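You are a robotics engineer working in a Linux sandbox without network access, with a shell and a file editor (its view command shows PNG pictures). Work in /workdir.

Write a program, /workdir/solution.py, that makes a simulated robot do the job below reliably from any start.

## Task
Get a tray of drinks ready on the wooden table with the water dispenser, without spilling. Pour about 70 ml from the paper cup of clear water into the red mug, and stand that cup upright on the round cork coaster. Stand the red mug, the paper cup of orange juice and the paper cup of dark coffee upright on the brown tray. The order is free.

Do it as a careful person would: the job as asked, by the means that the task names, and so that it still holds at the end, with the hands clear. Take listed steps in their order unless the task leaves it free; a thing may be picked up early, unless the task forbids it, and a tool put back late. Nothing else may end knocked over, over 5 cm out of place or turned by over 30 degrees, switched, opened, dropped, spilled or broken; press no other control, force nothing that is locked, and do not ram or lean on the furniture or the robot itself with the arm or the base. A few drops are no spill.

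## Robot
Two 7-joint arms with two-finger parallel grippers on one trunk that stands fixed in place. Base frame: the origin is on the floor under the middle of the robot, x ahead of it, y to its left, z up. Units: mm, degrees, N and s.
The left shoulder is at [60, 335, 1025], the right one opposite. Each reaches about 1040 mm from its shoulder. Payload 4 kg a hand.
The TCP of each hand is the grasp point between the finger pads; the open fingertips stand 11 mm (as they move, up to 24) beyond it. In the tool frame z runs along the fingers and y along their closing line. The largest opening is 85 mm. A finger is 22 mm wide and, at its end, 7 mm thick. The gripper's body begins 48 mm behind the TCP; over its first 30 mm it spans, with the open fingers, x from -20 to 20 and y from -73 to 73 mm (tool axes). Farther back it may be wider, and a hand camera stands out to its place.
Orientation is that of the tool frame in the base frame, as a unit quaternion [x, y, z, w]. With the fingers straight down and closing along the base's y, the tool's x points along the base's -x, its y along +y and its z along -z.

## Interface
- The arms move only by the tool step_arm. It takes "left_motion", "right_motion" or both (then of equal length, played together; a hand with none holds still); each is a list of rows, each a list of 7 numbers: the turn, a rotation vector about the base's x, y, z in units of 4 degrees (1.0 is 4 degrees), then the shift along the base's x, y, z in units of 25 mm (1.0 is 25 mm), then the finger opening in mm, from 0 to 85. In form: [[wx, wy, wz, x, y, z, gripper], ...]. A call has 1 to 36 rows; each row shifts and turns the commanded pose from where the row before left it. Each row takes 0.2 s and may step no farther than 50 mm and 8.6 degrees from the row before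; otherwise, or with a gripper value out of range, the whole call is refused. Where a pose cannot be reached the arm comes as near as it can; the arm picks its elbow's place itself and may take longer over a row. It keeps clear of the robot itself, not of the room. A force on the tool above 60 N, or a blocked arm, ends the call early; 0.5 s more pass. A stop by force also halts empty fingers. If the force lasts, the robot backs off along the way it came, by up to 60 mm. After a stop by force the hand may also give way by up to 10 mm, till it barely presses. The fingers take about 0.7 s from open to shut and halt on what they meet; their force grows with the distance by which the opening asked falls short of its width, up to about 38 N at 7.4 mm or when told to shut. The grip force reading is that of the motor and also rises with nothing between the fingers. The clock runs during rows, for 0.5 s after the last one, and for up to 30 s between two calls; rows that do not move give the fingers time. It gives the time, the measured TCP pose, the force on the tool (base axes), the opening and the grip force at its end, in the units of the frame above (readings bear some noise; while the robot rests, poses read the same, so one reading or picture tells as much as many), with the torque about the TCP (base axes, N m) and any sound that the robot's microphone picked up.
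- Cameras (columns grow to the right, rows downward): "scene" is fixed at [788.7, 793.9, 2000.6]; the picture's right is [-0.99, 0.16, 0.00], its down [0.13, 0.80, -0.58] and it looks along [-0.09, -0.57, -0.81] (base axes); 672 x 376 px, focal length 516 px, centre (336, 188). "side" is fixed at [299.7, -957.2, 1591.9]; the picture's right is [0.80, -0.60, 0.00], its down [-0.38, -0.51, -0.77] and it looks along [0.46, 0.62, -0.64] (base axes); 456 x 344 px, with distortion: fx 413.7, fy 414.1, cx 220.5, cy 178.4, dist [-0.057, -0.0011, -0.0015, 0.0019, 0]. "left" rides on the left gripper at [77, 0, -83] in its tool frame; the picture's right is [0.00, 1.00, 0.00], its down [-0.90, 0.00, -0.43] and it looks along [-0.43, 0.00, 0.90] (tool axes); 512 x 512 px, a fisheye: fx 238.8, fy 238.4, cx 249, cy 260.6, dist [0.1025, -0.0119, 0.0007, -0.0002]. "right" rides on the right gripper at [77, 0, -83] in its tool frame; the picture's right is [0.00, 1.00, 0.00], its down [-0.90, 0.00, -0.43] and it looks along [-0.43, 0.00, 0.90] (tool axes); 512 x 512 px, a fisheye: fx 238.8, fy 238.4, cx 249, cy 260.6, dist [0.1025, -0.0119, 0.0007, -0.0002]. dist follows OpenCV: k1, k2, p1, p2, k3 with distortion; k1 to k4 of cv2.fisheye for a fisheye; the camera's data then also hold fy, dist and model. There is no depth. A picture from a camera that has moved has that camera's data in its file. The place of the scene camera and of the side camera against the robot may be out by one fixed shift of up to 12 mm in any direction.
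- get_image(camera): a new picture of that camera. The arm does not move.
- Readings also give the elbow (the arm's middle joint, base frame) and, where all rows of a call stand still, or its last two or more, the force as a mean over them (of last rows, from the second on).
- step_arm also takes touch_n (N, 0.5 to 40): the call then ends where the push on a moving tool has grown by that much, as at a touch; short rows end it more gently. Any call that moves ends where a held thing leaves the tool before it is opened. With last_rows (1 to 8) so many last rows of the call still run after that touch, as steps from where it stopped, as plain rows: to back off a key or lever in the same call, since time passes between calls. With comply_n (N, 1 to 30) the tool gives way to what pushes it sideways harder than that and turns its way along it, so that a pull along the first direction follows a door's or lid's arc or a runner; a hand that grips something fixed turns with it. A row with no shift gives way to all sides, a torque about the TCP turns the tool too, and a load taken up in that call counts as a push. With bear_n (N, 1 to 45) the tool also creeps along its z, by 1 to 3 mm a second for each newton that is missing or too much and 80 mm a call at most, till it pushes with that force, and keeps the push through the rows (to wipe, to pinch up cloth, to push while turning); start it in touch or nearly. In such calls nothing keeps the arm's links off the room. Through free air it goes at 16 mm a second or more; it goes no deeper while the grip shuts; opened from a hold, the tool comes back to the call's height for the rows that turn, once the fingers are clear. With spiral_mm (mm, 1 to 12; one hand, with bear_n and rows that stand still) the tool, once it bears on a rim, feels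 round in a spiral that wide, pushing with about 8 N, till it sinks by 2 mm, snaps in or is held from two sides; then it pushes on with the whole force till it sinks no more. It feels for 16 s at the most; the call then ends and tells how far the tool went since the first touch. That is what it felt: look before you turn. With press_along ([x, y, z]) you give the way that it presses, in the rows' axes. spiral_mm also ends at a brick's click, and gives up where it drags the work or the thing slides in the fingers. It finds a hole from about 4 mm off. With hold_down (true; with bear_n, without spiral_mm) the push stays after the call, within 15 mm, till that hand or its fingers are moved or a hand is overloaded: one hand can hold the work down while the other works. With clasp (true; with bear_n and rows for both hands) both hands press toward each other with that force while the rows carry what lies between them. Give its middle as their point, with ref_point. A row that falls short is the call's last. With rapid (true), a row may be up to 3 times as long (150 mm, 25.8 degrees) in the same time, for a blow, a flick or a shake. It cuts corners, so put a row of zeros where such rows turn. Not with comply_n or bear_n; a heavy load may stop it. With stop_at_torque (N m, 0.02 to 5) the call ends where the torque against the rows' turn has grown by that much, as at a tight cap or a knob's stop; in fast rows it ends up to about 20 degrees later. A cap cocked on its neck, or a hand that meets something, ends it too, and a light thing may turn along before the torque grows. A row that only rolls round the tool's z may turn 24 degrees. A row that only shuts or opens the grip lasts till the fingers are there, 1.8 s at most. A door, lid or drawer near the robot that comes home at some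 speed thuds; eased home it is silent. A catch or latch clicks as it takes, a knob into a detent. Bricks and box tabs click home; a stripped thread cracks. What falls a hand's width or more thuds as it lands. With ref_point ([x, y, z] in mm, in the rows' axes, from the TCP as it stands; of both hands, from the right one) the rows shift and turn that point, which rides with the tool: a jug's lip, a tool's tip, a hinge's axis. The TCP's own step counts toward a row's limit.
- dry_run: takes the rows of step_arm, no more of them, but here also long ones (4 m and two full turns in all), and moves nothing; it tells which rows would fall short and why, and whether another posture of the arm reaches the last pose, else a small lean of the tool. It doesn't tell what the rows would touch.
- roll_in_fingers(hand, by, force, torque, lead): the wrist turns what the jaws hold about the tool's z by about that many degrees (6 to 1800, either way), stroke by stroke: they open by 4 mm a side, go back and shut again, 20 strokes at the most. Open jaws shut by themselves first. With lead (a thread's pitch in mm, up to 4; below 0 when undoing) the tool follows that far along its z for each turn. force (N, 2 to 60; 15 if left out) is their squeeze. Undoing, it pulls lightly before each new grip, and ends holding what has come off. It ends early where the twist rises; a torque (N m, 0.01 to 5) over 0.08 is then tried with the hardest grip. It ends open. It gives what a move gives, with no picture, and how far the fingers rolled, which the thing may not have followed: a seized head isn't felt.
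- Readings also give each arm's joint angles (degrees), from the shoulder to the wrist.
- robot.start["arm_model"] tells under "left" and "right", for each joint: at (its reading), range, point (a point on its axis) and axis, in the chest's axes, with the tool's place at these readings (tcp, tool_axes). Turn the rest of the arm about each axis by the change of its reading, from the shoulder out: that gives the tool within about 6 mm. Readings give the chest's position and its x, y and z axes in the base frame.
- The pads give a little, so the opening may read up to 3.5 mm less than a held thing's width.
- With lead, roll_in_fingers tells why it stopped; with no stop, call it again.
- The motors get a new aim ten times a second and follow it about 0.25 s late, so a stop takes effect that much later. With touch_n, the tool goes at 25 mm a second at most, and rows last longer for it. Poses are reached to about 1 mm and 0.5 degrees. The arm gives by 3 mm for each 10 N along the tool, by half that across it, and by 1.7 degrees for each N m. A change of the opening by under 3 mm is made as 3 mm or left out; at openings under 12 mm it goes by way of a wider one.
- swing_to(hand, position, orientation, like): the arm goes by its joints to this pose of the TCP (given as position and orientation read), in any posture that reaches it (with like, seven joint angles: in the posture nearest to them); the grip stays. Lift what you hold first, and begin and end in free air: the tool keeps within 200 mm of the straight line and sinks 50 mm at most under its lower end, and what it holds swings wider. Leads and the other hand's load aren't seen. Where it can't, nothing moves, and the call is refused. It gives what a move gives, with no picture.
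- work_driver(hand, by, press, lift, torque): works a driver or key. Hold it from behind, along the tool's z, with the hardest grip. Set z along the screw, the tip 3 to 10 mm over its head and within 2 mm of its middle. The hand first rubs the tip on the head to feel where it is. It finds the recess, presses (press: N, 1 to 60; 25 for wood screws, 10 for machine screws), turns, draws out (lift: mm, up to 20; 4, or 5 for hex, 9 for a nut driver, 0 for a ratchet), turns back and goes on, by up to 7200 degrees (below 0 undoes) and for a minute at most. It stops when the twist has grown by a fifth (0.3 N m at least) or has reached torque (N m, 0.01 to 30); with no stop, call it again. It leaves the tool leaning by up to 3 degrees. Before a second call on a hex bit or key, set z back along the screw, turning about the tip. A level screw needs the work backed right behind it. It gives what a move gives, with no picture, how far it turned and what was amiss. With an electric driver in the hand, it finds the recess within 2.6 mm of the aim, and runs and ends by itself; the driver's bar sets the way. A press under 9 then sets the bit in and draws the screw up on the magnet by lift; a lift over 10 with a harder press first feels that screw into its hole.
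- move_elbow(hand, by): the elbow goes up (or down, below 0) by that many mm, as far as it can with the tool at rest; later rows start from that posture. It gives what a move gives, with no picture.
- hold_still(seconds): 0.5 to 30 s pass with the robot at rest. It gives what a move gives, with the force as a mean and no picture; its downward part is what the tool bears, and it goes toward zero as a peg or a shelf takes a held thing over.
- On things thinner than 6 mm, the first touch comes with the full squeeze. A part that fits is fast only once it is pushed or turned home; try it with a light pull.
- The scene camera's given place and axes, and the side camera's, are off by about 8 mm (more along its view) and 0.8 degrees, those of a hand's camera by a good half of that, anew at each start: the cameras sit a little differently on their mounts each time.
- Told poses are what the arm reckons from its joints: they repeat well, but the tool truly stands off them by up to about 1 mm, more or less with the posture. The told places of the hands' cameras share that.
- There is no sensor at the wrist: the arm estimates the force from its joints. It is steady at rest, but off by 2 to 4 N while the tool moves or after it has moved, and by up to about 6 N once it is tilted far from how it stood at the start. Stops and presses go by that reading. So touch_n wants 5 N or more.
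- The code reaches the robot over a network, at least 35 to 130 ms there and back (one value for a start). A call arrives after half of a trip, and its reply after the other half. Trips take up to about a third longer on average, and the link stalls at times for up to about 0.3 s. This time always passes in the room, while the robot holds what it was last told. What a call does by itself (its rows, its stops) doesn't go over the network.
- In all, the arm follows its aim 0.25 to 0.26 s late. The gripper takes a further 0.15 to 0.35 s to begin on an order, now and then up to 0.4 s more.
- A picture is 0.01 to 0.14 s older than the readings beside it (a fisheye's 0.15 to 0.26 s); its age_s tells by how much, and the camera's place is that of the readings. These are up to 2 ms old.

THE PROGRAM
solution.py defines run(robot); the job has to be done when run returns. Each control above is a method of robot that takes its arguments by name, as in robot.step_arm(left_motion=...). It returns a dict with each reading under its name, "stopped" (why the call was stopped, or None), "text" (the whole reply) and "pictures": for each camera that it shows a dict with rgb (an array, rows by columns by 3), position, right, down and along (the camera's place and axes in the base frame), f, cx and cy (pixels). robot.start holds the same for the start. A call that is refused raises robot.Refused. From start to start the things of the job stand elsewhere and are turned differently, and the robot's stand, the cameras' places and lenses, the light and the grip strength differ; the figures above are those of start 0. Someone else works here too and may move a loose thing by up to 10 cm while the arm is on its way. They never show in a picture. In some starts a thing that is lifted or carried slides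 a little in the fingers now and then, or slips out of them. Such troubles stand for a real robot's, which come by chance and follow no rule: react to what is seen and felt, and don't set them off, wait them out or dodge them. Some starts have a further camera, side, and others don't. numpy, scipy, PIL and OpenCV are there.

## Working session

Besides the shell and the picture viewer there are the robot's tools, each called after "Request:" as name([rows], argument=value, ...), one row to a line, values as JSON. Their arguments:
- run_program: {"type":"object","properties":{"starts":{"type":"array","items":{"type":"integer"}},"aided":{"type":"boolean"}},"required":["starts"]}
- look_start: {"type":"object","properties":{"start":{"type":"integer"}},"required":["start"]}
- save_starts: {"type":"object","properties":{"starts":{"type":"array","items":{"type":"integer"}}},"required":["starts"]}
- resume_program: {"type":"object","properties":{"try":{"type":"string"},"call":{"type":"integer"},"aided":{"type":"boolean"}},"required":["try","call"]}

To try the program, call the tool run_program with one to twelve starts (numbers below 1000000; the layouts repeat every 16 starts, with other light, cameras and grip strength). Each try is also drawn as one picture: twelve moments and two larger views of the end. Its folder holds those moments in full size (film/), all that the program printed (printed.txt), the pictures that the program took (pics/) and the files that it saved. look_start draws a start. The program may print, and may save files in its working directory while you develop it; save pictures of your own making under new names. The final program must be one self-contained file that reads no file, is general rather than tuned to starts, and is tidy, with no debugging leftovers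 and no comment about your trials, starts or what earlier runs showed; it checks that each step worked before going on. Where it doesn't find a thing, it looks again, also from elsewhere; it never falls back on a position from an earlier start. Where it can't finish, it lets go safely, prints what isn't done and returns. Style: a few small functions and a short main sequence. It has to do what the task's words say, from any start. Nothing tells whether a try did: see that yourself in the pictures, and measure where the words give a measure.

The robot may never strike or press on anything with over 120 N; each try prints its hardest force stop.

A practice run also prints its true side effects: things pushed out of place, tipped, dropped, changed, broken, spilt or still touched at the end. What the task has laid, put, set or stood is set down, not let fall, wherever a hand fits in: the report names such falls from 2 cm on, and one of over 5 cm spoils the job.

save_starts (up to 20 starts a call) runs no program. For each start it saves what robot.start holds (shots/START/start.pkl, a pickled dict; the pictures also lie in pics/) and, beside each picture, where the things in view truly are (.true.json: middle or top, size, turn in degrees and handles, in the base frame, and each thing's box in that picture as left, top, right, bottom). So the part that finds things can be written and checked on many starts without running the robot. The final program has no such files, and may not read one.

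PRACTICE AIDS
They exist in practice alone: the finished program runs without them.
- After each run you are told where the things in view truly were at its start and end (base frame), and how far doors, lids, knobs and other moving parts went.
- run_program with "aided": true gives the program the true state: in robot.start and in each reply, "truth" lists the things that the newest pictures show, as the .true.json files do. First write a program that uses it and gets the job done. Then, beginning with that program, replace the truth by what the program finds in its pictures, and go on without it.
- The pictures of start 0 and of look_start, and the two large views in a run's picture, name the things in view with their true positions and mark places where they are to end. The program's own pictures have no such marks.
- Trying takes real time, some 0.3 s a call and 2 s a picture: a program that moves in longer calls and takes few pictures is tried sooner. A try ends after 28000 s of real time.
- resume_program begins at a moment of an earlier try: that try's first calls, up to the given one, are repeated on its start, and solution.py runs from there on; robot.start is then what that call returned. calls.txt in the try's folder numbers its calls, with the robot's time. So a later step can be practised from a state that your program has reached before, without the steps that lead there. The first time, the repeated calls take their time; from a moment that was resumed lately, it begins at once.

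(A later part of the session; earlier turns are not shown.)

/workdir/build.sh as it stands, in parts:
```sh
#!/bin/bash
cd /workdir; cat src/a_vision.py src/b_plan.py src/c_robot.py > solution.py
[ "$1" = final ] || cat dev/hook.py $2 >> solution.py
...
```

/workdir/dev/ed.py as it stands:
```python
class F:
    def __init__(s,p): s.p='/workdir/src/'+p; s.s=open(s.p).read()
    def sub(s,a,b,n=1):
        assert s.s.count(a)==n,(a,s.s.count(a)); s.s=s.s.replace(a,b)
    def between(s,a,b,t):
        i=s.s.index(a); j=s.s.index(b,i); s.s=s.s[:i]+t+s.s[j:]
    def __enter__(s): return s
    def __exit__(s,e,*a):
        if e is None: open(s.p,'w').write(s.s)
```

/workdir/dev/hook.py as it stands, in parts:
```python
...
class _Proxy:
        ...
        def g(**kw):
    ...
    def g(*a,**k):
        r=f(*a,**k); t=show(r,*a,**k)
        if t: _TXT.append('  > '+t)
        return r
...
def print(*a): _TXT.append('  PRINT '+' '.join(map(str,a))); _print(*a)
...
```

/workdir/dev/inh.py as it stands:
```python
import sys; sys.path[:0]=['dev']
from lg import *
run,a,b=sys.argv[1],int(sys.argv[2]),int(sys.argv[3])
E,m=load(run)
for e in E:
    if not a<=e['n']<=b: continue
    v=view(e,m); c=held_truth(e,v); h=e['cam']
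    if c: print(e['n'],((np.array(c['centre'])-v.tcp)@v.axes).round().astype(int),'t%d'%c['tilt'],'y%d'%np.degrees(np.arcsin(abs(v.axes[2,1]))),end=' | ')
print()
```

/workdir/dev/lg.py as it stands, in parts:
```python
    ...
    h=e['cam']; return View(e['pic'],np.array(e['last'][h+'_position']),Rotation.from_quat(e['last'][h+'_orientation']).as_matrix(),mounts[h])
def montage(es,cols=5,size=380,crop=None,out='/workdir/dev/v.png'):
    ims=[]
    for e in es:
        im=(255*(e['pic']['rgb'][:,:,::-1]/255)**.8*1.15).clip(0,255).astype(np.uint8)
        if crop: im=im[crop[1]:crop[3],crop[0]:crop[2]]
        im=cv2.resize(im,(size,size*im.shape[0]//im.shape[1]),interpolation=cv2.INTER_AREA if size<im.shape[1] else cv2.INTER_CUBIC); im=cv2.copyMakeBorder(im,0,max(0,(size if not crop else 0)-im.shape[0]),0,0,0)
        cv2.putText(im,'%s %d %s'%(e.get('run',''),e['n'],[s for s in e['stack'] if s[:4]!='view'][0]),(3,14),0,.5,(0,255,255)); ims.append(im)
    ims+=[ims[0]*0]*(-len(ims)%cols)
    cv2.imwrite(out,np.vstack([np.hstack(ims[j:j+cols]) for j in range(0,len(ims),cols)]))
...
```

Request:
run_program(starts=[112,114,115,100,102,104,111,107], aided=true)

```text
start 112: the program ran to its end; ended at 478 s after 330 calls; force stops 0; side effects: none; picture: runs/029_start112/film.png
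truly, at the start (base frame, mm): paper cup middle [908.0, 17.0, 790.0], turned -60.0 degrees; mug middle [780.0, -55.0, 797.0], turned 4.0 degrees; coaster top [729.0, 84.0, 756.0], turned -154.0 degrees; tray top [844.0, -590.0, 754.0], turned -29.0 degrees; paper cup middle [691.0, 304.0, 790.0], turned -19.0 degrees; paper cup middle [932.0, 214.0, 790.0], turned 147.0 degrees; coaster middle [729.0, 84.0, 753.0], turned -154.0 degrees
truly, at the end (base frame, mm): paper cup middle [729.0, 82.0, 796.0], turned -35.0 degrees; mug middle [805.0, -528.0, 801.0], turned -31.0 degrees; coaster top [729.0, 84.0, 756.0], turned -154.0 degrees; tray top [844.0, -590.0, 754.0], turned -29.0 degrees; paper cup middle [937.0, -600.0, 794.0], turned -89.0 degrees; paper cup middle [830.0, -623.0, 794.0], turned 86.0 degrees
truly, parts that move: cold tap lever turns from 0 (shut) to 13 (open) degrees: -0 at the start, -0 to -0 on the way, -0 at the end; dispenser power switch turns from -12 (shut) to 12 (open) degrees: -12 at the start, -12 to -12 on the way, -12 at the end; dispenser heat switch turns from -12 (shut) to 12 (open) degrees: -12 at the start, -12 to -12 on the way, -12 at the end; hot tap lever turns from 0 (shut) to 13 (open) degrees: -0 at the start, -0 to -0 on the way, -0 at the end
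Poured 71 ml of 70 ml.

start 114: the program ran to its end; ended at 464 s after 305 calls; force stops 0; side effects: none; picture: runs/029_start114/film.png
truly, at the start (base frame, mm): paper cup middle [443.0, -398.0, 790.0], turned 45.0 degrees; mug middle [430.0, -581.0, 797.0], turned 156.0 degrees; coaster top [402.0, -258.0, 756.0], turned 155.0 degrees; tray top [299.0, -930.0, 754.0], turned -50.0 degrees; paper cup middle [655.0, -144.0, 790.0], turned 178.0 degrees; paper cup middle [559.0, -274.0, 790.0], turned 119.0 degrees; hot tap lever middle [543.0, -585.0, 913.0], turned to -0.0 degrees (shut 0.0, open 13.0); cold tap lever middle [543.0, -679.0, 913.0], turned to -0.0 degrees (shut 0.0, open 13.0); coaster middle [402.0, -258.0, 753.0], turned 155.0 degrees; water dispenser middle [656.0, -632.0, 933.0], turned -90.0 degrees; dispenser power switch middle [627.0, -775.0, 990.0], turned to -12.0 degrees (shut -12.0, open 12.0); mug middle [750.0, -168.0, 797.0], turned -90.0 degrees; drip grille middle [547.0, -632.0, 776.0], turned -90.0 degrees; dispenser heat switch middle [669.0, -775.0, 990.0], turned to -12.0 degrees (shut -12.0, open 12.0); drip tray middle [546.0, -632.0, 767.0], turned -90.0 degrees
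truly, at the end (base frame, mm): paper cup middle [402.0, -254.0, 796.0], turned 178.0 degrees; mug middle [217.0, -874.0, 801.0], turned 95.0 degrees; coaster top [402.0, -258.0, 756.0], turned 155.0 degrees; tray top [299.0, -930.0, 754.0], turned -50.0 degrees; paper cup middle [326.0, -907.0, 794.0], turned 88.0 degrees; paper cup middle [324.0, -1015.0, 794.0], turned 9.0 degrees; serving tray middle [299.0, -930.0, 761.0], turned -50.0 degrees; cold tap lever middle [543.0, -679.0, 913.0], turned to -0.0 degrees (shut 0.0, open 13.0); dispenser power switch middle [627.0, -775.0, 990.0], turned to -12.0 degrees (shut -12.0, open 12.0); dispenser heat switch middle [669.0, -775.0, 990.0], turned to -12.0 degrees (shut -12.0, open 12.0); hot tap lever middle [543.0, -585.0, 913.0], turned to -0.0 degrees (shut 0.0, open 13.0)
truly, parts that move: hot tap lever turns from 0 (shut) to 13 (open) degrees: -0 at the start, -0 to -0 on the way, -0 at the end; cold tap lever turns from 0 (shut) to 13 (open) degrees: -0 at the start, -0 to -0 on the way, -0 at the end; dispenser power switch turns from -12 (shut) to 12 (open) degrees: -12 at the start, -12 to -12 on the way, -12 at the end; dispenser heat switch turns from -12 (shut) to 12 (open) degrees: -12 at the start, -12 to -12 on the way, -12 at the end
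Poured 70 ml of 70 ml.

start 115: the program ran to its end; ended at 429 s after 269 calls; force stops 0; side effects: none; picture: runs/029_start115/film.png
truly, at the start (base frame, mm): paper cup middle [795.0, 164.0, 790.0], turned -27.0 degrees; mug middle [663.0, -146.0, 797.0], turned 61.0 degrees; coaster top [668.0, 163.0, 756.0], turned -155.0 degrees; tray top [717.0, -424.0, 754.0], turned 78.0 degrees; paper cup middle [846.0, 395.0, 790.0], turned 29.0 degrees; paper cup middle [965.0, 259.0, 790.0], turned -6.0 degrees
truly, at the end (base frame, mm): paper cup middle [665.0, 160.0, 796.0], turned -16.0 degrees; mug middle [738.0, -493.0, 801.0], turned 81.0 degrees; coaster top [668.0, 163.0, 756.0], turned -155.0 degrees; tray top [717.0, -424.0, 754.0], turned 78.0 degrees; paper cup middle [772.0, -353.0, 794.0], turned 1.0 degrees; paper cup middle [685.0, -419.0, 794.0], turned -46.0 degrees
truly, parts that move: dispenser power switch turns from -12 (shut) to 12 (open) degrees: -12 at the start, -12 to -12 on the way, -12 at the end; dispenser heat switch turns from -12 (shut) to 12 (open) degrees: -12 at the start, -12 to -12 on the way, -12 at the end; cold tap lever turns from 0 (shut) to 13 (open) degrees: -0 at the start, -0 to -0 on the way, -0 at the end; hot tap lever turns from 0 (shut) to 13 (open) degrees: -0 at the start, -0 to -0 on the way, -0 at the end
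Poured 69 ml of 70 ml.

start 100: the program ran to its end; ended at 434 s after 283 calls; force stops 0; side effects: none; picture: runs/029_start100/film.png
truly, at the start (base frame, mm): paper cup middle [874.0, 125.0, 790.0], turned -24.0 degrees; mug middle [653.0, 78.0, 797.0], turned 161.0 degrees; coaster top [835.0, 284.0, 756.0], turned -152.0 degrees; tray top [720.0, -270.0, 754.0], turned -90.0 degrees; paper cup middle [698.0, 324.0, 790.0], turned -19.0 degrees; paper cup middle [989.0, 209.0, 790.0], turned -88.0 degrees
truly, at the end (base frame, mm): paper cup middle [836.0, 282.0, 796.0], turned -12.0 degrees; mug middle [667.0, -265.0, 801.0], turned 161.0 degrees; coaster top [835.0, 284.0, 756.0], turned -152.0 degrees; tray top [720.0, -270.0, 754.0], turned -90.0 degrees; paper cup middle [754.0, -187.0, 794.0], turned -55.0 degrees; paper cup middle [750.0, -346.0, 794.0], turned -142.0 degrees
truly, parts that move: hot tap lever turns from 0 (shut) to 13 (open) degrees: -0 at the start, -0 to -0 on the way, -0 at the end; cold tap lever turns from 0 (shut) to 13 (open) degrees: -0 at the start, -0 to -0 on the way, -0 at the end; dispenser power switch turns from -12 (shut) to 12 (open) degrees: -12 at the start, -12 to -12 on the way, -12 at the end; dispenser heat switch turns from -12 (shut) to 12 (open) degrees: -12 at the start, -12 to -12 on the way, -12 at the end
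Poured 67 ml of 70 ml.

start 102: the program ran to its end; ended at 536 s after 367 calls; force stops 0; side effects: none; picture: runs/029_start102/film.png
truly, at the start (base frame, mm): paper cup middle [779.0, 168.0, 790.0], turned -13.0 degrees; mug middle [973.0, 45.0, 797.0], turned 75.0 degrees; coaster top [660.0, -25.0, 756.0], turned 90.0 degrees; tray top [669.0, -496.0, 754.0], turned 61.0 degrees; paper cup middle [733.0, 287.0, 790.0], turned 98.0 degrees; paper cup middle [964.0, 238.0, 790.0], turned -149.0 degrees; coaster middle [660.0, -25.0, 753.0], turned 90.0 degrees
truly, at the end (base frame, mm): paper cup middle [663.0, -28.0, 796.0], turned -37.0 degrees; mug middle [653.0, -485.0, 801.0], turned -24.0 degrees; coaster top [660.0, -25.0, 756.0], turned 90.0 degrees; tray top [669.0, -496.0, 754.0], turned 61.0 degrees; paper cup middle [729.0, -440.0, 794.0], turned 69.0 degrees; paper cup middle [664.0, -585.0, 794.0], turned 139.0 degrees
truly, parts that move: dispenser power switch turns from -12 (shut) to 12 (open) degrees: -12 at the start, -12 to -12 on the way, -12 at the end; cold tap lever turns from 0 (shut) to 13 (open) degrees: -0 at the start, -0 to -0 on the way, -0 at the end; dispenser heat switch turns from -12 (shut) to 12 (open) degrees: -12 at the start, -12 to -12 on the way, -12 at the end; hot tap lever turns from 0 (shut) to 13 (open) degrees: -0 at the start, -0 to -0 on the way, -0 at the end
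Poured 68 ml of 70 ml.

start 104: the program ran to its end; ended at 430 s after 278 calls; force stops 0; side effects: none; picture: runs/029_start104/film.png
truly, at the start (base frame, mm): paper cup middle [795.0, 82.0, 790.0], turned 153.0 degrees; mug middle [661.0, -110.0, 797.0], turned 173.0 degrees; coaster top [596.0, 15.0, 756.0], turned -88.0 degrees; tray top [611.0, -493.0, 754.0], turned 46.0 degrees; paper cup middle [649.0, 294.0, 790.0], turned 20.0 degrees; paper cup middle [907.0, 143.0, 790.0], turned 49.0 degrees
truly, at the end (base frame, mm): paper cup middle [598.0, 14.0, 796.0], turned 142.0 degrees; mug middle [565.0, -579.0, 801.0], turned -172.0 degrees; coaster top [596.0, 15.0, 756.0], turned -88.0 degrees; tray top [611.0, -493.0, 754.0], turned 46.0 degrees; paper cup middle [690.0, -462.0, 794.0], turned -39.0 degrees; paper cup middle [583.0, -469.0, 794.0], turned 9.0 degrees
truly, parts that move: dispenser power switch turns from -12 (shut) to 12 (open) degrees: -12 at the start, -12 to -12 on the way, -12 at the end; cold tap lever turns from 0 (shut) to 13 (open) degrees: -0 at the start, -0 to -0 on the way, -0 at the end; dispenser heat switch turns from -12 (shut) to 12 (open) degrees: -12 at the start, -12 to -12 on the way, -12 at the end; hot tap lever turns from 0 (shut) to 13 (open) degrees: -0 at the start, -0 to -0 on the way, -0 at the end
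Poured 73 ml of 70 ml.

start 111: the program ran to its end; ended at 466 s after 305 calls; force stops 0; side effects: none; picture: runs/029_start111/film.png
truly, at the start (base frame, mm): paper cup middle [524.0, -423.0, 790.0], turned -12.0 degrees; mug middle [466.0, -592.0, 797.0], turned -86.0 degrees; coaster top [362.0, -288.0, 756.0], turned 125.0 degrees; tray top [389.0, -973.0, 754.0], turned -107.0 degrees; paper cup middle [712.0, -146.0, 790.0], turned 180.0 degrees; paper cup middle [700.0, -367.0, 790.0], turned 96.0 degrees; hot tap lever middle [593.0, -635.0, 913.0], turned to -0.0 degrees (shut 0.0, open 13.0); cold tap lever middle [593.0, -729.0, 913.0], turned to -0.0 degrees (shut 0.0, open 13.0); coaster middle [362.0, -288.0, 753.0], turned 125.0 degrees; water dispenser middle [706.0, -682.0, 933.0], turned -90.0 degrees; drip grille middle [597.0, -682.0, 776.0], turned -90.0 degrees; drip tray middle [596.0, -682.0, 767.0], turned -90.0 degrees; dispenser power switch middle [677.0, -825.0, 990.0], turned to -12.0 degrees (shut -12.0, open 12.0)
truly, at the end (base frame, mm): paper cup middle [361.0, -291.0, 796.0], turned -20.0 degrees; mug middle [445.0, -924.0, 801.0], turned -96.0 degrees; coaster top [362.0, -288.0, 756.0], turned 125.0 degrees; tray top [389.0, -973.0, 754.0], turned -107.0 degrees; paper cup middle [398.0, -1066.0, 794.0], turned 100.0 degrees; paper cup middle [354.0, -967.0, 794.0], turned 35.0 degrees; serving tray middle [389.0, -973.0, 761.0], turned -107.0 degrees; cold tap lever middle [593.0, -729.0, 913.0], turned to -0.0 degrees (shut 0.0, open 13.0); dispenser power switch middle [677.0, -825.0, 990.0], turned to -12.0 degrees (shut -12.0, open 12.0); hot tap lever middle [593.0, -635.0,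 913.0], turned to -0.0 degrees (shut 0.0, open 13.0)
truly, parts that move: hot tap lever turns from 0 (shut) to 13 (open) degrees: -0 at the start, -0 to -0 on the way, -0 at the end; cold tap lever turns from 0 (shut) to 13 (open) degrees: -0 at the start, -0 to -0 on the way, -0 at the end; dispenser power switch turns from -12 (shut) to 12 (open) degrees: -12 at the start, -12 to -12 on the way, -12 at the end; dispenser heat switch turns from -12 (shut) to 12 (open) degrees: -12 at the start, -12 to -12 on the way, -12 at the end
Poured 70 ml of 70 ml.

start 107: the program ran to its end; ended at 422 s after 275 calls; force stops 0; side effects: none; picture: runs/029_start107/film.png
truly, at the start (base frame, mm): paper cup middle [791.0, 142.0, 790.0], turned -131.0 degrees; mug middle [780.0, 2.0, 797.0], turned -90.0 degrees; coaster top [658.0, 47.0, 756.0], turned -143.0 degrees; tray top [690.0, -329.0, 754.0], turned -84.0 degrees; paper cup middle [741.0, 384.0, 790.0], turned 112.0 degrees; paper cup middle [929.0, 201.0, 790.0], turned 39.0 degrees
truly, at the end (base frame, mm): paper cup middle [661.0, 46.0, 796.0], turned -138.0 degrees; mug middle [739.0, -418.0, 801.0], turned -84.0 degrees; coaster top [658.0, 47.0, 756.0], turned -143.0 degrees; tray top [690.0, -329.0, 754.0], turned -84.0 degrees; paper cup middle [716.0, -246.0, 794.0], turned 72.0 degrees; paper cup middle [655.0, -333.0, 794.0], turned 30.0 degrees
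truly, parts that move: hot tap lever turns from 0 (shut) to 13 (open) degrees: -0 at the start, -0 to -0 on the way, -0 at the end; cold tap lever turns from 0 (shut) to 13 (open) degrees: -0 at the start, -0 to -0 on the way, -0 at the end; dispenser power switch turns from -12 (shut) to 12 (open) degrees: -12 at the start, -12 to -12 on the way, -12 at the end; dispenser heat switch turns from -12 (shut) to 12 (open) degrees: -12 at the start, -12 to -12 on the way, -12 at the end
Poured 74 ml of 70 ml.
```

```bash
cd /workdir; python3 dev/ml.py 029; python3 dev/creep.py 029; for s in 112 114 102 111; do echo "== $s"; python3 dev/cl.py 029_start$s | sed 's/ | [0-9]* LEVEL/ L/g' | head -c 1100; done
```

```text
029_start100 68(0.99) 68(0.98) 65(0.96) | Poured 67 ml of 70 ml.
029_start102 25(0.16) 136(0.09) 93(0.17) 12(0.22) 67(1.00) 67(1.00) 64(1.00) | Poured 68 ml of 70 ml.
029_start104 77(1.00) 78(1.00) 74(1.00) | Poured 73 ml of 70 ml.
029_start107 78(1.00) 78(1.00) | Poured 74 ml of 70 ml.
029_start111 72(1.00) 71(0.99) 70(1.00) | Poured 70 ml of 70 ml.
029_start112 71(0.98) 71(0.99) | Poured 71 ml of 70 ml.
029_start114 72(1.00) 71(1.00) 67(1.00) | Poured 70 ml of 70 ml.
029_start115  | Poured 69 ml of 70 ml.
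29_100 c40/1.8 v(-2,3,3°)w(-5,8,8°) | w40/1.7 TL(-1,2,4°)TL(1,6,5°)T | c30/1.7 v(-2,0,4°)w(-6,2,6°) | m
29_102 c30/1.6 c(-2,-0,3°)w(-9,2,8°) | c30/2.6 c(-4,2,2°) | c40/1.5  | m | w40/2.2 TTw(-0,2,2°) | m
29_104 c40/1.1 c(-2,-1,3°)w(-5,-0,6°) | w40/2.1 TTTL(2,4,6°)v(3,6,8°) | c30/1.9 c(-3,-1,4°) | m
29_107 c40/2.5 c(-4,4,2°) | w40/1.8 TTw(0,2,1°) | c30/1.6  | mw(-5,14,5°)
29_111 c40/2.1  | c40/2.0  | w50/1.9 TT | m
29_112 c30/1.5  | w30/1.8 TTL(2,3,2°) | c40/1.2  | c40/1.5  | m
29_114 c50/2.1 v(-4,3,1°) | c60/2.6  | w50/1.8 TL(3,2,4°)T | m
29_115 w40/2.8 v(-1,-1,4°)TTw(-1,0,7°) | c20/1.1  | c30/2.3  | m
== 112

24 JOB right juice p30 az50 [ 936. -597.4 754. ] c1 | 
73 JOB left water p30 az-40 [728.5 84.4 756. ] c17 L 28.6 poured 0.0 | 114 TIP True [-60. -65. 32.5 60.5] L 49.4 poured 55.1 | 125 TIP True [-60. -65. 38. 65.1] L 56.1 poured 70.9 | 
154 JOB left coffee p40 az-10 [ 750. -250. 750.] c43 | 175 stop 1 (left) LEFT | 
209 JOB right coffee p40 az10 [ 827.7 -623.3 754. ] c0 | 
261 JOB right mug p40 az20 [ 790.3 -519.8 754. ] c0 | 330 PRINT Poured 71 ml of 70 ml.
== 114

24 JOB right coffee p50 az40 [ 324.9 -1016.9 754. ] c8 | 49 stop 20 (right) LEFT | 
80 JOB right juice p60 az20 [ 327.9 -908. 754. ] c10 | 
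128 JOB right water p50 az-60 [ 403.3 -258.2 756. ] c53 | 139 stop 1 (right) LEFT L 29.9 poured 0.0 | 168 TIP True [30. 45. 33.7 61.7] L 43.4 poured 36.4 | 179 TIP True [30. 45. 38. 70.6] L 57.4 poured 70.1 | 
208 JOB right mug p50 az0 [ 218.7 -891.6 754. ] c18 | 305 PRINT Poured 70 ml of 70 ml.
== 102

24 JOB right juice p30 az20 [ 741.4 -440.4 754. ] c6 | 
73 JOB left coffee p30 az-10 [ 700. -150. 750.] c35 | 
118 JOB right coffee p40 az20 [ 662.2 -587. 754. ] c0 | 
173 JOB left mug p20 az-20 [ 700. -150. 750.] c363 | 
222 JOB left water p40 az-10 [660.9 -27.1 756. ] c12 L 26.5 poured 0.0 | 262 TIP True [10. 65. 30.3 58.4] L 47.6 poured 56.6 | 273 TIP True [10. 65. 38. 61.3] L 52.3 poured 68.0 | 
302 JOB right mug p40 az20 [ 637.4 -479.3 754. ] c0 | 367 PRINT Poured 68 ml of 70 ml.
== 111

24 JOB right juice p40 az10 [ 400. -1064.6 754. ] c0 | 59 stop 4 (right) LEFT | 
76 JOB right coffee p40 az-10 [ 353.1 -966.7 754. ] c0 | 
124 JOB right water p50 az-50 [ 360.1 -288.6 756. ] c49 L 29.6 poured 0.0 | 168 TIP True [20. 45. 33.4 61.5] L 50.0 poured 53.5 | 179 TIP True [20. 45. 38. 66.8] L 57.0 poured 70.0 | 
208 JOB right mug p50 az-70 [ 447. -906.9 754. ] c14 | 305 PRINT Poured 70 ml of 70 ml.
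```

```bash
cd /workdir && for s in 104 107 100 115; do echo "== $s"; python3 dev/cl.py 029_start$s | sed 's/ | [0-9]* LEVEL/ L/g' | grep -a water | head -c 700; done; python3 dev/cl.py 029_start107 205 256
```

```text
== 104
73 JOB left water p40 az-20 [595.9 14.5 756. ] c12 L 27.6 poured 0.0 | 113 TIP True [10. 65. 31.6 59.5] L 49.1 poured 57.0 | 124 TIP True [10. 65. 38. 62.5] L 52.2 poured 64.6 | 135 TIP True [10. 65. 38. 64.3] L 55.6 poured 72.6 | 
== 107
73 JOB left water p40 az-20 [658.3 48.5 756. ] c12 L 32.3 poured 0.0 | 113 TIP True [20. 65. 35.8 64.3] L 52.9 poured 52.9 | 124 TIP True [20. 65. 38. 70.4] L 62.2 poured 74.0 | 
== 100
77 JOB left water p40 az-10 [834.1 283.9 756. ] c12 L 29.1 poured 0.0 | 117 TIP True [-70. -65. 33. 61.] L 51.2 poured 57.9 | 128 TIP True [-70. -65. 38. 64.] L 54.0 poured 64.4 | 139 TIP True [-70. -65. 38. 64.9] L 55.2 poured 67.3 | 
== 115
24 JOB right water p40 az30 [666.7 162.7 756. ] c12 L 27.3 poured 0.0 | 65 TIP True [-30. -65. 31.1 59.2] L 48.4 poured 56.6 | 76 TIP True [-30. -65. 38. 62.2] L 53.5 poured 68.7 | 
206 t313.9 travel[788,393,1008] g85.3/0.0 | 207 t319.6 travel[252,861,1095] g85.3/0.0 | 208 t321.5 swing[251,861,1095] g85.3/0.0 | JOB right mug p60 az60 [ 735.2 -406.7 754. ] c32 | 210 t325.9 approach[690,-564,1018] g85.3/0.1 | 211 t330.3 approach[752,-32,949] g85.3/0.2 | note mug[781.1 21.5 750. ] water[661.5 46.2 756. ] handle 272 | 214 t333.5 approach[753,-27,879] g85.3/0.0 | note mug[781. 21.2 750. ] water[661.5 46.2 756. ] handle 272 | 217 t337.2 approach[781,22,823] g85.3/0.0 | inhand mug [-0.7 -0.5 21. ] 1.01 | 220 t340.1 grip[781,21,824] g78.5/31.8 | h 78.5/31.7,78.5/31.8,78.5/31.7,78.5/32.0,78.5/31.7 | inhand mug [-0.5 0.2 21. ] 1.01 | 227 t347.1 carry[780,22,838] g78.5/31.4 | h 78.5/31.6 | inhand mug [-0.3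 0.1 20.9] 1.01 | 230 t350.6 carry[781,20,950] g78.5/31.6 | h 78.5/31.5 | inhand mug [-0.1 0.2 20.9] 1.01 | 234 t356.3 travel[659,-43,990] g78.5/31.9 | h 78.5/31.8 | note coffee[ 654.9 -332.8 754. ] juice[ 716.1 -245.2 754. ] tray[ 691.2 -328.6 754. ] handle 272 | 238 t362.5 travel[735,-407,953] g77.5/31.7 | h 77.5/31.6 | inhand mug [-0.4 0.1 6.2] 1.03 | 241 t365.8 lower[735,-407,858] g77.5/32.2 | h 77.5/32.2 | inhand mug [-0.1 0. 6.1] 1.03 | 244 t368.6 lower[735,-407,842] g77.5/32.4 | h 77.5/32.0 | inhand mug [-0.1 0. 6.2] 1.03 | 247 t371.1 grip[735,-407,842] g85.3/0.2 | 248 t373.1 release[716,-459,899] g85.3/0.1 | note coffee[ 654.9 -332.8 754. ] juice[ 716.1 -245.2 754. ] mug[ 738.1 -398.4 754. ] tray[ 690.6 -327.3 754. ] handle 276 | 251 t376.2 release[716,-459,968] g85.3/0.0 | note coaster[658.2 47.7 756. ] coffee[ 654.9 -332.8 754. ] juice[ 716.1 -245.2 754. ] mug[ 738.1 -398.4 754. ] tray[ 690.6 -327.3 754. ] handle 276 | 255 t384.1 travel[252,-861,1096] g85.3/0.1 | 256 t385.3 swing[252,-861,1095] g85.3/0.0
```

```bash
cd /workdir && python3 - <<'EOF'
import glob,re
for f in sorted(glob.glob('runs/0[12]*/log.txt')):
    if int(f[5:8])<17: continue
    z=[]; out=[]
    for l in open(f):
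        if 'JOB' in l:
            if z and z[0]-min(z)>1.5: out.append('%s %s'%(job,[round(x) for x in z]))
            z=[]; job=' '.join(l.split()[2:5])
        m=re.search(r'inhand mug \[(.*?)\]',l)
        if m: z.append(float(m[1].split()[2]))
    if z and z[0]-min(z)>1.5: out.append('%s %s'%(job,[round(x) for x in z]))
    if out: print(f[5:-8],out)
EOF
grep -c . /dev/null; ls -d runs/01[7-9]* runs/02[5-9]* | wc -l
```

```text
018_start6 ['left mug p30 [22, 21, 21, 16, 11, 11, 20, 20, 20]', 'left mug p20 [21, 21, 21, 21, 16, 16, 12, 24, 22, 22]', 'left mug p30 [22, 22, 21, 19, 16, 16, 22, 20]', 'left mug p30 [22, 22, 21, 21, 18, 16, 16, 22, 22, 22]', 'left mug p20 [22, 22, 22, 20, 22, 22, 22, 21]']
025_start6 ['left mug p30 [24, 22, 21, 20, 20, 12, 10, 10, 10]']
025_start9 ['right mug p40 [23, 22, 22, 22, 22, 19, 19]', 'right mug p40 [21, 21, 21, 17, 17, 17, 18]', 'right mug p40 [22, 22, 5]', 'right mug p40 [21, 21, 21, 20, 19, 20, 19]', 'right mug p40 [22, 22, 22, 19, 19, 19, 20]', 'right mug p40 [23, 23, 22, 22, 23, 21, 21]', 'left mug p40 [20, 20, 6]', 'left mug p40 [20, 20, 20, 20, 20, 16, 15]']
026_start14 ['right mug p50 [21, 21, 21, 17, 16, 16, 17]']
026_start9 ['right mug p50 [22, 21, 21, 21, 20, 20, 20]']
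028_start5 ['right mug p50 [21, 21, 21, 20, 13, 12, 12]']
028_start9 ['right mug p40 [22, 21, 22, 22, 19, 19, 19]']
029_start102 ['left mug p20 [21, 20, 20, 21, 20, 18, 18, 18]']
029_start104 ['right mug p60 [20, 19, 19, 20, 19, 19, 18]']
029_start107 ['right mug p60 [21, 21, 21, 21, 6, 6, 6]']
029_start112 ['right mug p40 [21, 20, 21, 21, 17, 17, 18]']
0
35
```

```bash
cd /workdir && python3 - <<'EOF'
import glob,re,numpy as np
T=lambda d:np.interp(d,(10, 28, 33.6, 42, 51.3, 59, 76), (24, 45, 50, 56, 62, 68, 84))
for f in sorted(glob.glob('runs/02[5-9]*/log.txt')):
    out=[];t=None;g=None
    for l in open(f):
        m=re.search(r'TIP True \[(.*?)\]',l)
        if m: t=list(map(float,m[1].split()))
        m=re.search(r'inhand water \[(.*?)\]',l)
        if m: g=list(map(float,m[1].split()))
        m=re.search(r'LEVEL ([\d.]+)',l)
        if m:
            d=float(m[1]); out.append('%.1f->%.1f(%+.1f)'%(t[3],d,T(d)-t[3]) if t else 'd%.1f'%d); out[-1]+=' g%.0f,%.0f'%(g[0],g[2]); s=t and t[1]; t=None
    print(f[5:-8].replace('_start','_'),s,' | '.join(out))
EOF
```

```text
025_12 65.0 d27.3 g15,39 | 57.2->43.3(-0.4) g16,39 | 64.5->54.2(-0.2) g16,39
025_6 -65.0 d31.6 g16,33 | 61.5->47.6(-1.9) g15,34 | 65.4->54.1(-1.2) g15,34 | 69.7->58.2(-2.3) g14,33
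025_7 -65.0 d23.2 g15,39 | 53.5->40.6(+1.5) g15,38 | 59.0->47.2(+0.4) g16,37
025_9 -65.0 d28.8 g14,39 | 58.7->43.8(-1.5) g20,36 | 62.2->47.5(-2.7) g20,37 | 68.4->55.3(-3.3) g19,37
026_10 -65.0 d28.8 g14,39 | 58.6->46.8(+0.5) g13,40 | 65.1->54.7(-0.5) g13,39
026_11 65.0 d33.0 g14,38 | 63.2->51.9(-0.7) g14,38 | 70.9->63.9(+1.7) g14,38
026_13 65.0 d28.3 g16,36 | 58.2->45.0(-0.3) g17,35 | 65.4->57.1(+1.1) g16,36
026_14 -65.0 d32.6 g18,34 | 62.7->57.6(+4.2) g22,28 | 60.4->56.3(+5.5) g29,25 | d56.9 g15,38 | 62.7->58.5(+4.9) g15,38
026_15 -65.0 d29.6 g14,37 | 59.4->47.8(+0.3) g18,34 | 61.2->52.6(+1.8) g18,34 | 64.6->57.1(+1.9) g18,34
026_9 -65.0 d28.5 g17,36 | 58.4->47.0(+0.8) g24,32 | 59.5->50.8(+2.2) g28,28 | 58.2->50.6(+3.3) g28,29 | 62.0->53.6(+1.8) g28,28
027_10 -65.0 
028_1 -65.0 d33.2 g8,35 | 65.4->59.0(+2.6) g10,34
028_14 -65.0 d32.8 g10,34 | 64.9->55.1(+0.1) g11,33 | 67.8->59.1(+0.3) g12,32
028_5 -65.0 d28.0 g9,34 | 59.8->50.7(+1.8) g9,34 | 63.0->56.2(+2.8) g9,33
028_9 -65.0 d28.8 g8,36 | 60.7->49.7(+0.3) g12,32 | 63.4->54.1(+0.8) g12,32
029_100 -65.0 d29.1 g9,35 | 61.0->51.2(+0.9) g9,31 | 64.0->54.0(+0.1) g16,29 | 64.9->55.2(+0.1) g16,29
029_102 65.0 d26.5 g8,35 | 58.4->47.6(+1.2) g9,33 | 61.3->52.3(+1.5) g11,33
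029_104 65.0 d27.6 g10,36 | 59.5->49.1(+1.1) g11,34 | 62.5->52.2(+0.2) g11,34 | 64.3->55.6(+1.1) g17,31
029_107 65.0 d32.3 g9,36 | 64.3->52.9(-1.1) g10,36 | 70.4->62.2(+0.6) g9,36
029_111 45.0 d29.6 g10,36 | 61.5->50.0(-0.3) g9,36 | 66.8->57.0(-0.4) g9,35
029_112 -65.0 d28.6 g9,36 | 60.5->49.4(+0.3) g10,34 | 65.1->56.1(+0.6) g10,36
029_114 45.0 d29.9 g9,35 | 61.7->43.4(-4.8) g10,34 | 70.6->57.4(-3.8) g10,34
029_115 -65.0 d27.3 g8,35 | 59.2->48.4(+0.9) g11,32 | 62.2->53.5(+1.5) g11,32
```

```bash
cd /workdir && cat > /tmp/e1.py <<'EOF'
import sys; sys.path.insert(0,'/workdir/dev')
from ed import F
with F('c_robot.py') as f:
    f.sub('(10, 28, 33.6, 42, 51.3, 59, 76), (24, 45, 50, 56, 62, 68, 84)','(10, 28, 42, 65, 76), (24, 45, 55.7, 70.7, 84)')
EOF
python3 /tmp/e1.py && ./build.sh dev; cat dev/moved.py; grep -l "not where it was" runs/*/printed.txt; timeout 500 python3 dev/moved.py 028 029 | head -c 2500
```

```text
1309 solution.py
"""things that jumped while not held, from the program's own notes"""
import sys,glob,re,numpy as np
for f in sorted(sum((glob.glob('runs/%s*/log.txt'%p) for p in sys.argv[1:]),[])):
    at={}; job=None; n=0; out=[]
    for l in open(f):
        m=re.match(r'(\d+) ',l); n=int(m[1]) if m else n
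        m=re.search(r'JOB (\w+) (\w+)',l)
        if m: job=m[2]
        if 'close_on' in l: at.pop(job,None)
        if '> note' in l:
            for k,v in re.findall(r'(other mug|\w+)\[([^\]]*)\]',l):
                p=np.array(v.split(),float)[:2]
                if k in at and np.linalg.norm(p-at[k])>18: out.append('%d:%s%s(job %s)'%(n,k,(p-at[k]).round().astype(int),job))
                at[k]=p
    print(f[6:-8].replace('_start','_'),*out[:4],end='; ')
runs/007_start0/printed.txt
runs/008_start2/printed.txt
runs/008_start4/printed.txt
runs/008_start6/printed.txt
runs/018_start7/printed.txt
28_1; 28_14; 28_5; 28_9; 29_100; 29_102; 29_104; 29_107; 29_111; 29_112; 29_114; 29_115; 
```

Request:
run_program(starts=[0,201,202,205,206,215], aided=true)

```text
start 0: the program ran to its end; ended at 488 s after 327 calls; force stops 0; side effects: none; picture: runs/030_start0/film.png
truly, at the start (base frame, mm): paper cup middle [908.0, 17.0, 790.0], turned -60.0 degrees; mug middle [780.0, -55.0, 797.0], turned 4.0 degrees; coaster top [729.0, 84.0, 756.0], turned -154.0 degrees; tray top [844.0, -590.0, 754.0], turned -29.0 degrees; paper cup middle [691.0, 304.0, 790.0], turned -19.0 degrees; paper cup middle [932.0, 214.0, 790.0], turned 147.0 degrees
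truly, at the end (base frame, mm): paper cup middle [729.0, 84.0, 796.0], turned -40.0 degrees; mug middle [806.0, -526.0, 801.0], turned -25.0 degrees; coaster top [729.0, 84.0, 756.0], turned -154.0 degrees; tray top [844.0, -590.0, 754.0], turned -29.0 degrees; paper cup middle [933.0, -598.0, 794.0], turned -90.0 degrees; paper cup middle [826.0, -620.0, 794.0], turned 86.0 degrees
truly, parts that move: cold tap lever turns from 0 (shut) to 13 (open) degrees: -0 at the start, -0 to -0 on the way, -0 at the end; dispenser power switch turns from -12 (shut) to 12 (open) degrees: -12 at the start, -12 to -12 on the way, -12 at the end; dispenser heat switch turns from -12 (shut) to 12 (open) degrees: -12 at the start, -12 to -12 on the way, -12 at the end; hot tap lever turns from 0 (shut) to 13 (open) degrees: -0 at the start, -0 to -0 on the way, -0 at the end
Poured 67 ml of 70 ml.

start 201: the program ran to its end; ended at 436 s after 280 calls; force stops 0; side effects: none; picture: runs/030_start201/film.png
truly, at the start (base frame, mm): paper cup middle [805.0, 66.0, 790.0], turned 95.0 degrees; mug middle [601.0, -61.0, 797.0], turned 62.0 degrees; coaster top [648.0, 143.0, 756.0], turned 37.0 degrees; tray top [678.0, -522.0, 754.0], turned -57.0 degrees; paper cup middle [673.0, 320.0, 790.0], turned 64.0 degrees; paper cup middle [859.0, 162.0, 790.0], turned 3.0 degrees; coaster middle [648.0, 143.0, 753.0], turned 37.0 degrees
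truly, at the end (base frame, mm): paper cup middle [647.0, 141.0, 796.0], turned 104.0 degrees; mug middle [681.0, -441.0, 801.0], turned -17.0 degrees; coaster top [648.0, 143.0, 756.0], turned 37.0 degrees; tray top [678.0, -522.0, 754.0], turned -57.0 degrees; paper cup middle [746.0, -570.0, 794.0], turned -8.0 degrees; paper cup middle [647.0, -543.0, 794.0], turned -44.0 degrees
truly, parts that move: dispenser power switch turns from -12 (shut) to 12 (open) degrees: -12 at the start, -12 to -12 on the way, -12 at the end; cold tap lever turns from 0 (shut) to 13 (open) degrees: -0 at the start, -0 to -0 on the way, -0 at the end; dispenser heat switch turns from -12 (shut) to 12 (open) degrees: -12 at the start, -12 to -12 on the way, -12 at the end; hot tap lever turns from 0 (shut) to 13 (open) degrees: -0 at the start, -0 to -0 on the way, -0 at the end
Poured 65 ml of 70 ml.

start 202: the program ran to its end; ended at 488 s after 312 calls; force stops 0; side effects: none; picture: runs/030_start202/film.png
truly, at the start (base frame, mm): paper cup middle [783.0, 83.0, 790.0], turned -59.0 degrees; mug middle [732.0, -224.0, 797.0], turned -86.0 degrees; coaster top [653.0, -16.0, 756.0], turned 162.0 degrees; tray top [817.0, -563.0, 754.0], turned -20.0 degrees; paper cup middle [663.0, 290.0, 790.0], turned 136.0 degrees; paper cup middle [947.0, 182.0, 790.0], turned 122.0 degrees
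truly, at the end (base frame, mm): paper cup middle [653.0, -17.0, 796.0], turned -59.0 degrees; mug middle [770.0, -505.0, 801.0], turned -16.0 degrees; coaster top [653.0, -16.0, 756.0], turned 162.0 degrees; tray top [817.0, -563.0, 754.0], turned -20.0 degrees; paper cup middle [908.0, -557.0, 794.0], turned 76.0 degrees; paper cup middle [807.0, -596.0, 794.0], turned 54.0 degrees
truly, parts that move: cold tap lever turns from 0 (shut) to 13 (open) degrees: -0 at the start, -0 to -0 on the way, -0 at the end; dispenser power switch turns from -12 (shut) to 12 (open) degrees: -12 at the start, -12 to -12 on the way, -12 at the end; dispenser heat switch turns from -12 (shut) to 12 (open) degrees: -12 at the start, -12 to -12 on the way, -12 at the end; hot tap lever turns from 0 (shut) to 13 (open) degrees: -0 at the start, -0 to -0 on the way, -0 at the end
Poured 66 ml of 70 ml.

start 205: the program ran to its end; ended at 488 s after 326 calls; force stops 0; side effects: none; picture: runs/030_start205/film.png
truly, at the start (base frame, mm): paper cup middle [879.0, 20.0, 790.0], turned 8.0 degrees; mug middle [659.0, -54.0, 797.0], turned -39.0 degrees; coaster top [692.0, 130.0, 756.0], turned 28.0 degrees; tray top [679.0, -521.0, 754.0], turned -12.0 degrees; paper cup middle [847.0, 157.0, 790.0], turned 158.0 degrees; paper cup middle [955.0, 201.0, 790.0], turned -125.0 degrees
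truly, at the end (base frame, mm): paper cup middle [691.0, 131.0, 796.0], turned 8.0 degrees; mug middle [606.0, -549.0, 801.0], turned -37.0 degrees; coaster top [692.0, 130.0, 756.0], turned 28.0 degrees; tray top [679.0, -521.0, 754.0], turned -12.0 degrees; paper cup middle [754.0, -572.0, 794.0], turned 122.0 degrees; paper cup middle [678.0, -486.0, 794.0], turned -178.0 degrees
truly, parts that move: cold tap lever turns from 0 (shut) to 13 (open) degrees: -0 at the start, -0 to -0 on the way, -0 at the end; dispenser power switch turns from -12 (shut) to 12 (open) degrees: -12 at the start, -12 to -12 on the way, -12 at the end; dispenser heat switch turns from -12 (shut) to 12 (open) degrees: -12 at the start, -12 to -12 on the way, -12 at the end; hot tap lever turns from 0 (shut) to 13 (open) degrees: -0 at the start, -0 to -0 on the way, -0 at the end
Poured 70 ml of 70 ml.

start 206: the program ran to its end; ended at 630 s after 449 calls; force stops 0; side effects: none; picture: runs/030_start206/film.png
truly, at the start (base frame, mm): paper cup middle [776.0, 57.0, 790.0], turned 43.0 degrees; mug middle [597.0, 1.0, 797.0], turned -116.0 degrees; coaster top [623.0, 199.0, 756.0], turned 137.0 degrees; tray top [664.0, -535.0, 754.0], turned -141.0 degrees; paper cup middle [813.0, 365.0, 790.0], turned 64.0 degrees; paper cup middle [944.0, 193.0, 790.0], turned 98.0 degrees; coaster middle [623.0, 199.0, 753.0], turned 137.0 degrees
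truly, at the end (base frame, mm): paper cup middle [622.0, 199.0, 796.0], turned 65.0 degrees; mug middle [624.0, -502.0, 801.0], turned 164.0 degrees; coaster top [623.0, 199.0, 756.0], turned 137.0 degrees; tray top [664.0, -535.0, 754.0], turned -141.0 degrees; paper cup middle [623.0, -615.0, 794.0], turned -28.0 degrees; paper cup middle [746.0, -511.0, 794.0], turned 45.0 degrees
truly, parts that move: hot tap lever turns from 0 (shut) to 13 (open) degrees: -0 at the start, -0 to -0 on the way, -0 at the end; cold tap lever turns from 0 (shut) to 13 (open) degrees: -0 at the start, -0 to -0 on the way, -0 at the end; dispenser power switch turns from -12 (shut) to 12 (open) degrees: -12 at the start, -12 to -12 on the way, -12 at the end; dispenser heat switch turns from -12 (shut) to 12 (open) degrees: -12 at the start, -12 to -12 on the way, -12 at the end
Setback: the water does not come along
Setback: the juice does not come along
Poured 66 ml of 70 ml.

start 215: the program ran to its end; ended at 488 s after 322 calls; force stops 0; side effects: none; picture: runs/030_start215/film.png
truly, at the start (base frame, mm): paper cup middle [801.0, 165.0, 790.0], turned -91.0 degrees; mug middle [708.0, -35.0, 797.0], turned -79.0 degrees; coaster top [685.0, 205.0, 756.0], turned -100.0 degrees; tray top [844.0, -504.0, 754.0], turned 0.0 degrees; paper cup middle [681.0, 321.0, 790.0], turned 82.0 degrees; paper cup middle [969.0, 185.0, 790.0], turned 27.0 degrees
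truly, at the end (base frame, mm): paper cup middle [682.0, 202.0, 796.0], turned -90.0 degrees; mug middle [744.0, -545.0, 801.0], turned -166.0 degrees; coaster top [685.0, 205.0, 756.0], turned -100.0 degrees; tray top [844.0, -504.0, 754.0], turned 0.0 degrees; paper cup middle [925.0, -540.0, 794.0], turned 22.0 degrees; paper cup middle [845.0, -468.0, 794.0], turned -12.0 degrees
truly, parts that move: dispenser power switch turns from -12 (shut) to 12 (open) degrees: -12 at the start, -12 to -12 on the way, -12 at the end; cold tap lever turns from 0 (shut) to 13 (open) degrees: -0 at the start, -0 to -0 on the way, -0 at the end; dispenser heat switch turns from -12 (shut) to 12 (open) degrees: -12 at the start, -12 to -12 on the way, -12 at the end; hot tap lever turns from 0 (shut) to 13 (open) degrees: -0 at the start, -0 to -0 on the way, -0 at the end
Poured 70 ml of 70 ml.
```

```bash
cd /workdir; python3 dev/ml.py 030 | cut -c1-120; python3 dev/creep.py 030; python3 dev/moved.py 007 008 009 01 030 | head -c 2500; echo; python3 dev/cl.py 030_start215 | sed 's/ | [0-9]* LEVEL/ L/g' | head -c 1100
```

```text
030_start0 67(1.00) 67(1.00) 64(0.98) | Poured 67 ml of 70 ml.
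030_start201 65(1.00) 65(1.00) 61(0.97) | Poured 65 ml of 70 ml.
030_start202 68(1.00) 68(0.99) 69(1.00) | Poured 66 ml of 70 ml.
030_start205 71(1.00) 70(1.00) 70(1.00) | Poured 70 ml of 70 ml.
030_start206 65(1.00) 65(1.00) 63(1.00) | Setback: the water does not come along / Setback: the juice does not come alon
030_start215 75(1.00) 70(1.00) | Poured 70 ml of 70 ml.
30_0 c30/1.8  | c30/1.9 TT | c40/1.9  | c40/1.6  | m
30_201 c40/1.4 v(-2,-1,4°) | w40/1.9 TT | c30/1.8 c(0,2,2°)c(-22,18,2°) | m
30_202 c40/1.5  | c40/1.7 TT | c40/1.9  | c40/1.6  | m
30_205 c30/1.6 v(-1,2,2°) | w40/1.3 v(-2,2,4°)TL(-3,4,7°)T | c40/1.8 w(-1,2,2°) | c40/1.8 c(-1,-1,3°)w(-2,-2,6°) | m
30_206 w50/2.5 c(-12,10,0°) | w50/1.0 c(-1,1,4°)c(-2,-0,7°)TL(-3,4,10°)TL(-1,7,7°)v(-1,11,11°) | c40/2.1  | c40/1.8 c(-3,-1,3°) | c40/1.5 w(-2,3,4°) | c40/1.6 c(-12,4,0°) | c40/1.3 v(-2,2,0°) | m
30_215 c40/1.8  | c40/1.6 TL(1,4,5°)TTv(-2,7,8°) | c30/1.9  | c40/2.2  | m
07_0 51:juice[ 240 -901](job None) 83:coffee[-180   35](job None) 116:coffee[  73 -870](job None); 08_0 54:juice[ 240 -899](job None) 85:coffee[-180   36](job None) 121:coffee[  73 -870](job None) 150:mug[ -13 -144](job None); 08_1; 08_2; 08_3; 08_4 53:juice[  61 -514](job None); 08_6; 09_0; 10_2; 11_2; 12_0; 12_4; 12_6; 13_3 117:water[-126   -1](job None); 13_4 116:water[-38 158](job None); 13_5 110:mug[-24 -19](job None) 120:coaster[-24  12](job None) 123:tray[ -2 -48](job None); 14_5; 15_5; 16_5; 17_0 326:mug[ 25 -88](job mug) 326:mug[-26  89](job mug); 17_1; 17_3; 17_4; 18_1; 18_2 96:coaster[267 120](job juice) 145:coaster[-334 -781](job juice) 190:coaster[ 66 664](job water) 340:mug[178 618](job mug); 18_5; 18_6; 18_7 388:coaster[ 279 -778](job water) 522:coaster[-286  759](job coffee); 18_8 31:coaster[ 76 307](job juice) 140:coaster[ -80 -305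](job water) 275:mug[ -1 120](job mug) 275:mug[  -1 -120](job mug); 19_5; 19_7 43:coaster[ 33 116](job None); 30_0; 30_201; 30_202; 30_205; 30_206; 30_215; 

24 JOB right juice p40 az50 [ 926.2 -536.4 754. ] c1 | 
73 JOB left water p40 az-10 [683.9 207.8 756. ] c12 L 23.3 poured 0.0 | 113 TIP True [-80. -65. 26.5 55.4] L 41.2 poured 49.9 | 124 TIP True [-80. -65. 38. 59.7] L 45.8 poured 61.8 | 135 TIP True [-80. -65. 38. 61.8] L 49.1 poured 69.9 | 
164 JOB left coffee p30 az-10 [ 700. -200. 750.] c38 | 
209 JOB right coffee p40 az10 [ 844.8 -466.9 754. ] c0 | 
257 JOB right mug p50 az80 [ 762.2 -539.3 754. ] c14 | 322 PRINT Poured 70 ml of 70 ml.
```

```bash
cd /workdir && python3 dev/cl.py 030_start201 | tail -3 | cut -c1-300; python3 dev/cl.py 030_start201 165 212; python3 dev/inh.py 030_start201 165 212
```

```text
73 JOB right water p40 az30 [646. 142.7 756. ] c12 | 101 LEVEL 30.5 poured 0.0 | 114 TIP True [-20. -65. 33.9 61.2] | 118 LEVEL 49.5 poured 49.9 | 125 TIP True [-20. -65. 38. 66.8] | 129 LEVEL 56.1 poured 65.5 | 
155 JOB right coffee p30 az30 [ 649.2 -543.8 754. ] c3 | 177 stop 3 (right) LEFT | 
211 JOB right mug p40 az40 [ 664.4 -435.7 754. ] c6 | 280 PRINT Poured 65 ml of 70 ml.
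inhand coffee [-0.3 0.1 20.6] 1.01 | 166 t273.4 grip[860,161,809] g70.5/0.0 | 167 t274.6 grip[860,162,810] g61.6/2.6 | h 61.1/2.5,61.1/2.4,61.1/1.7,61.1/2.1,61.1/2.5 | inhand coffee [ 0.5 -0.3 19.1] 0.93 | 174 t282.1 carry[842,150,823] g60.8/2.2 | h 60.8/1.2 | inhand coffee [ 1.5 -0.5 19.3] 0.91 | 177 t285.1 carry[841,150,853] g60.8/1.9 | STOP 3 (right hand) LEFT | h 60.8/1.5,60.8/1.9,60.8/1.6,60.8/1.2,60.8/2.3 | inhand coffee [ 5.3 -1.4 -9.4] 0.89 | 184 t292.9 carry[841,150,935] g60.8/1.7 | h 60.8/1.4 | inhand coffee [ 5.6 -1.3 -9.8] 0.89 | 188 t298.2 travel[598,-250,990] g60.8/1.8 | h 60.8/1.3 | note juice[ 746.3 -571.5 754. ] tray[ 675.4 -520.2 754. ] handle 60 | 192 t303.1 travel[645,-539,968] g60.8/1.2 | h 60.8/1.8 | inhand coffee [ 3.9 -1.3 -8.8] 0.87 | 195 t306.9 lower[646,-539,856] g60.8/1.3 | h 60.8/1.4 | inhand coffee [ 4.1 -1. -9. ] 0.86 | 198 t309.7 lower[645,-539,844] g61.1/2.8 | h 61.1/2.3 | inhand coffee [ 4.4 -1. -7.6] 0.87 | 201 t312.5 grip[645,-539,842] g84.8/0.0 | 202 t314.5 release[590,-529,896] g84.8/0.1 | note coffee[ 646.7 -544.6 754. ] juice[ 746.3 -571.5 754. ] tray[ 678.4 -524.2 754. ] handle 60 | 205 t317.7 release[591,-530,966] g84.8/0.1 | note coffee[ 646.7 -544.6 754. ] juice[ 746.3 -571.5 754. ] tray[ 678.4 -524.2 754. ] handle 60 | 209 t323.3 travel[251,-861,1096] g84.8/0.1 | 210 t325.4 swing[251,-861,1094] g84.8/0.1 | JOB right mug p40 az40 [ 664.4 -435.7 754. ] c6 | 212 t332.3 approach[550,-114,950] g84.8/0.1
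165 [-17  -1   9] t0 y0 | 173 [-17  -1   9] t0 y0 | 176 [-17  -1  11] t2 y0 | 183 [-40   1  27] t2 y0 | 186 [-39   1  27] t2 y0 | 190 [-39   2  28] t2 y0 | 194 [-41   3  28] t4 y0 | 197 [-41   2  28] t4 y0 | 200 [-38   2  27] t4 y0 | 
```

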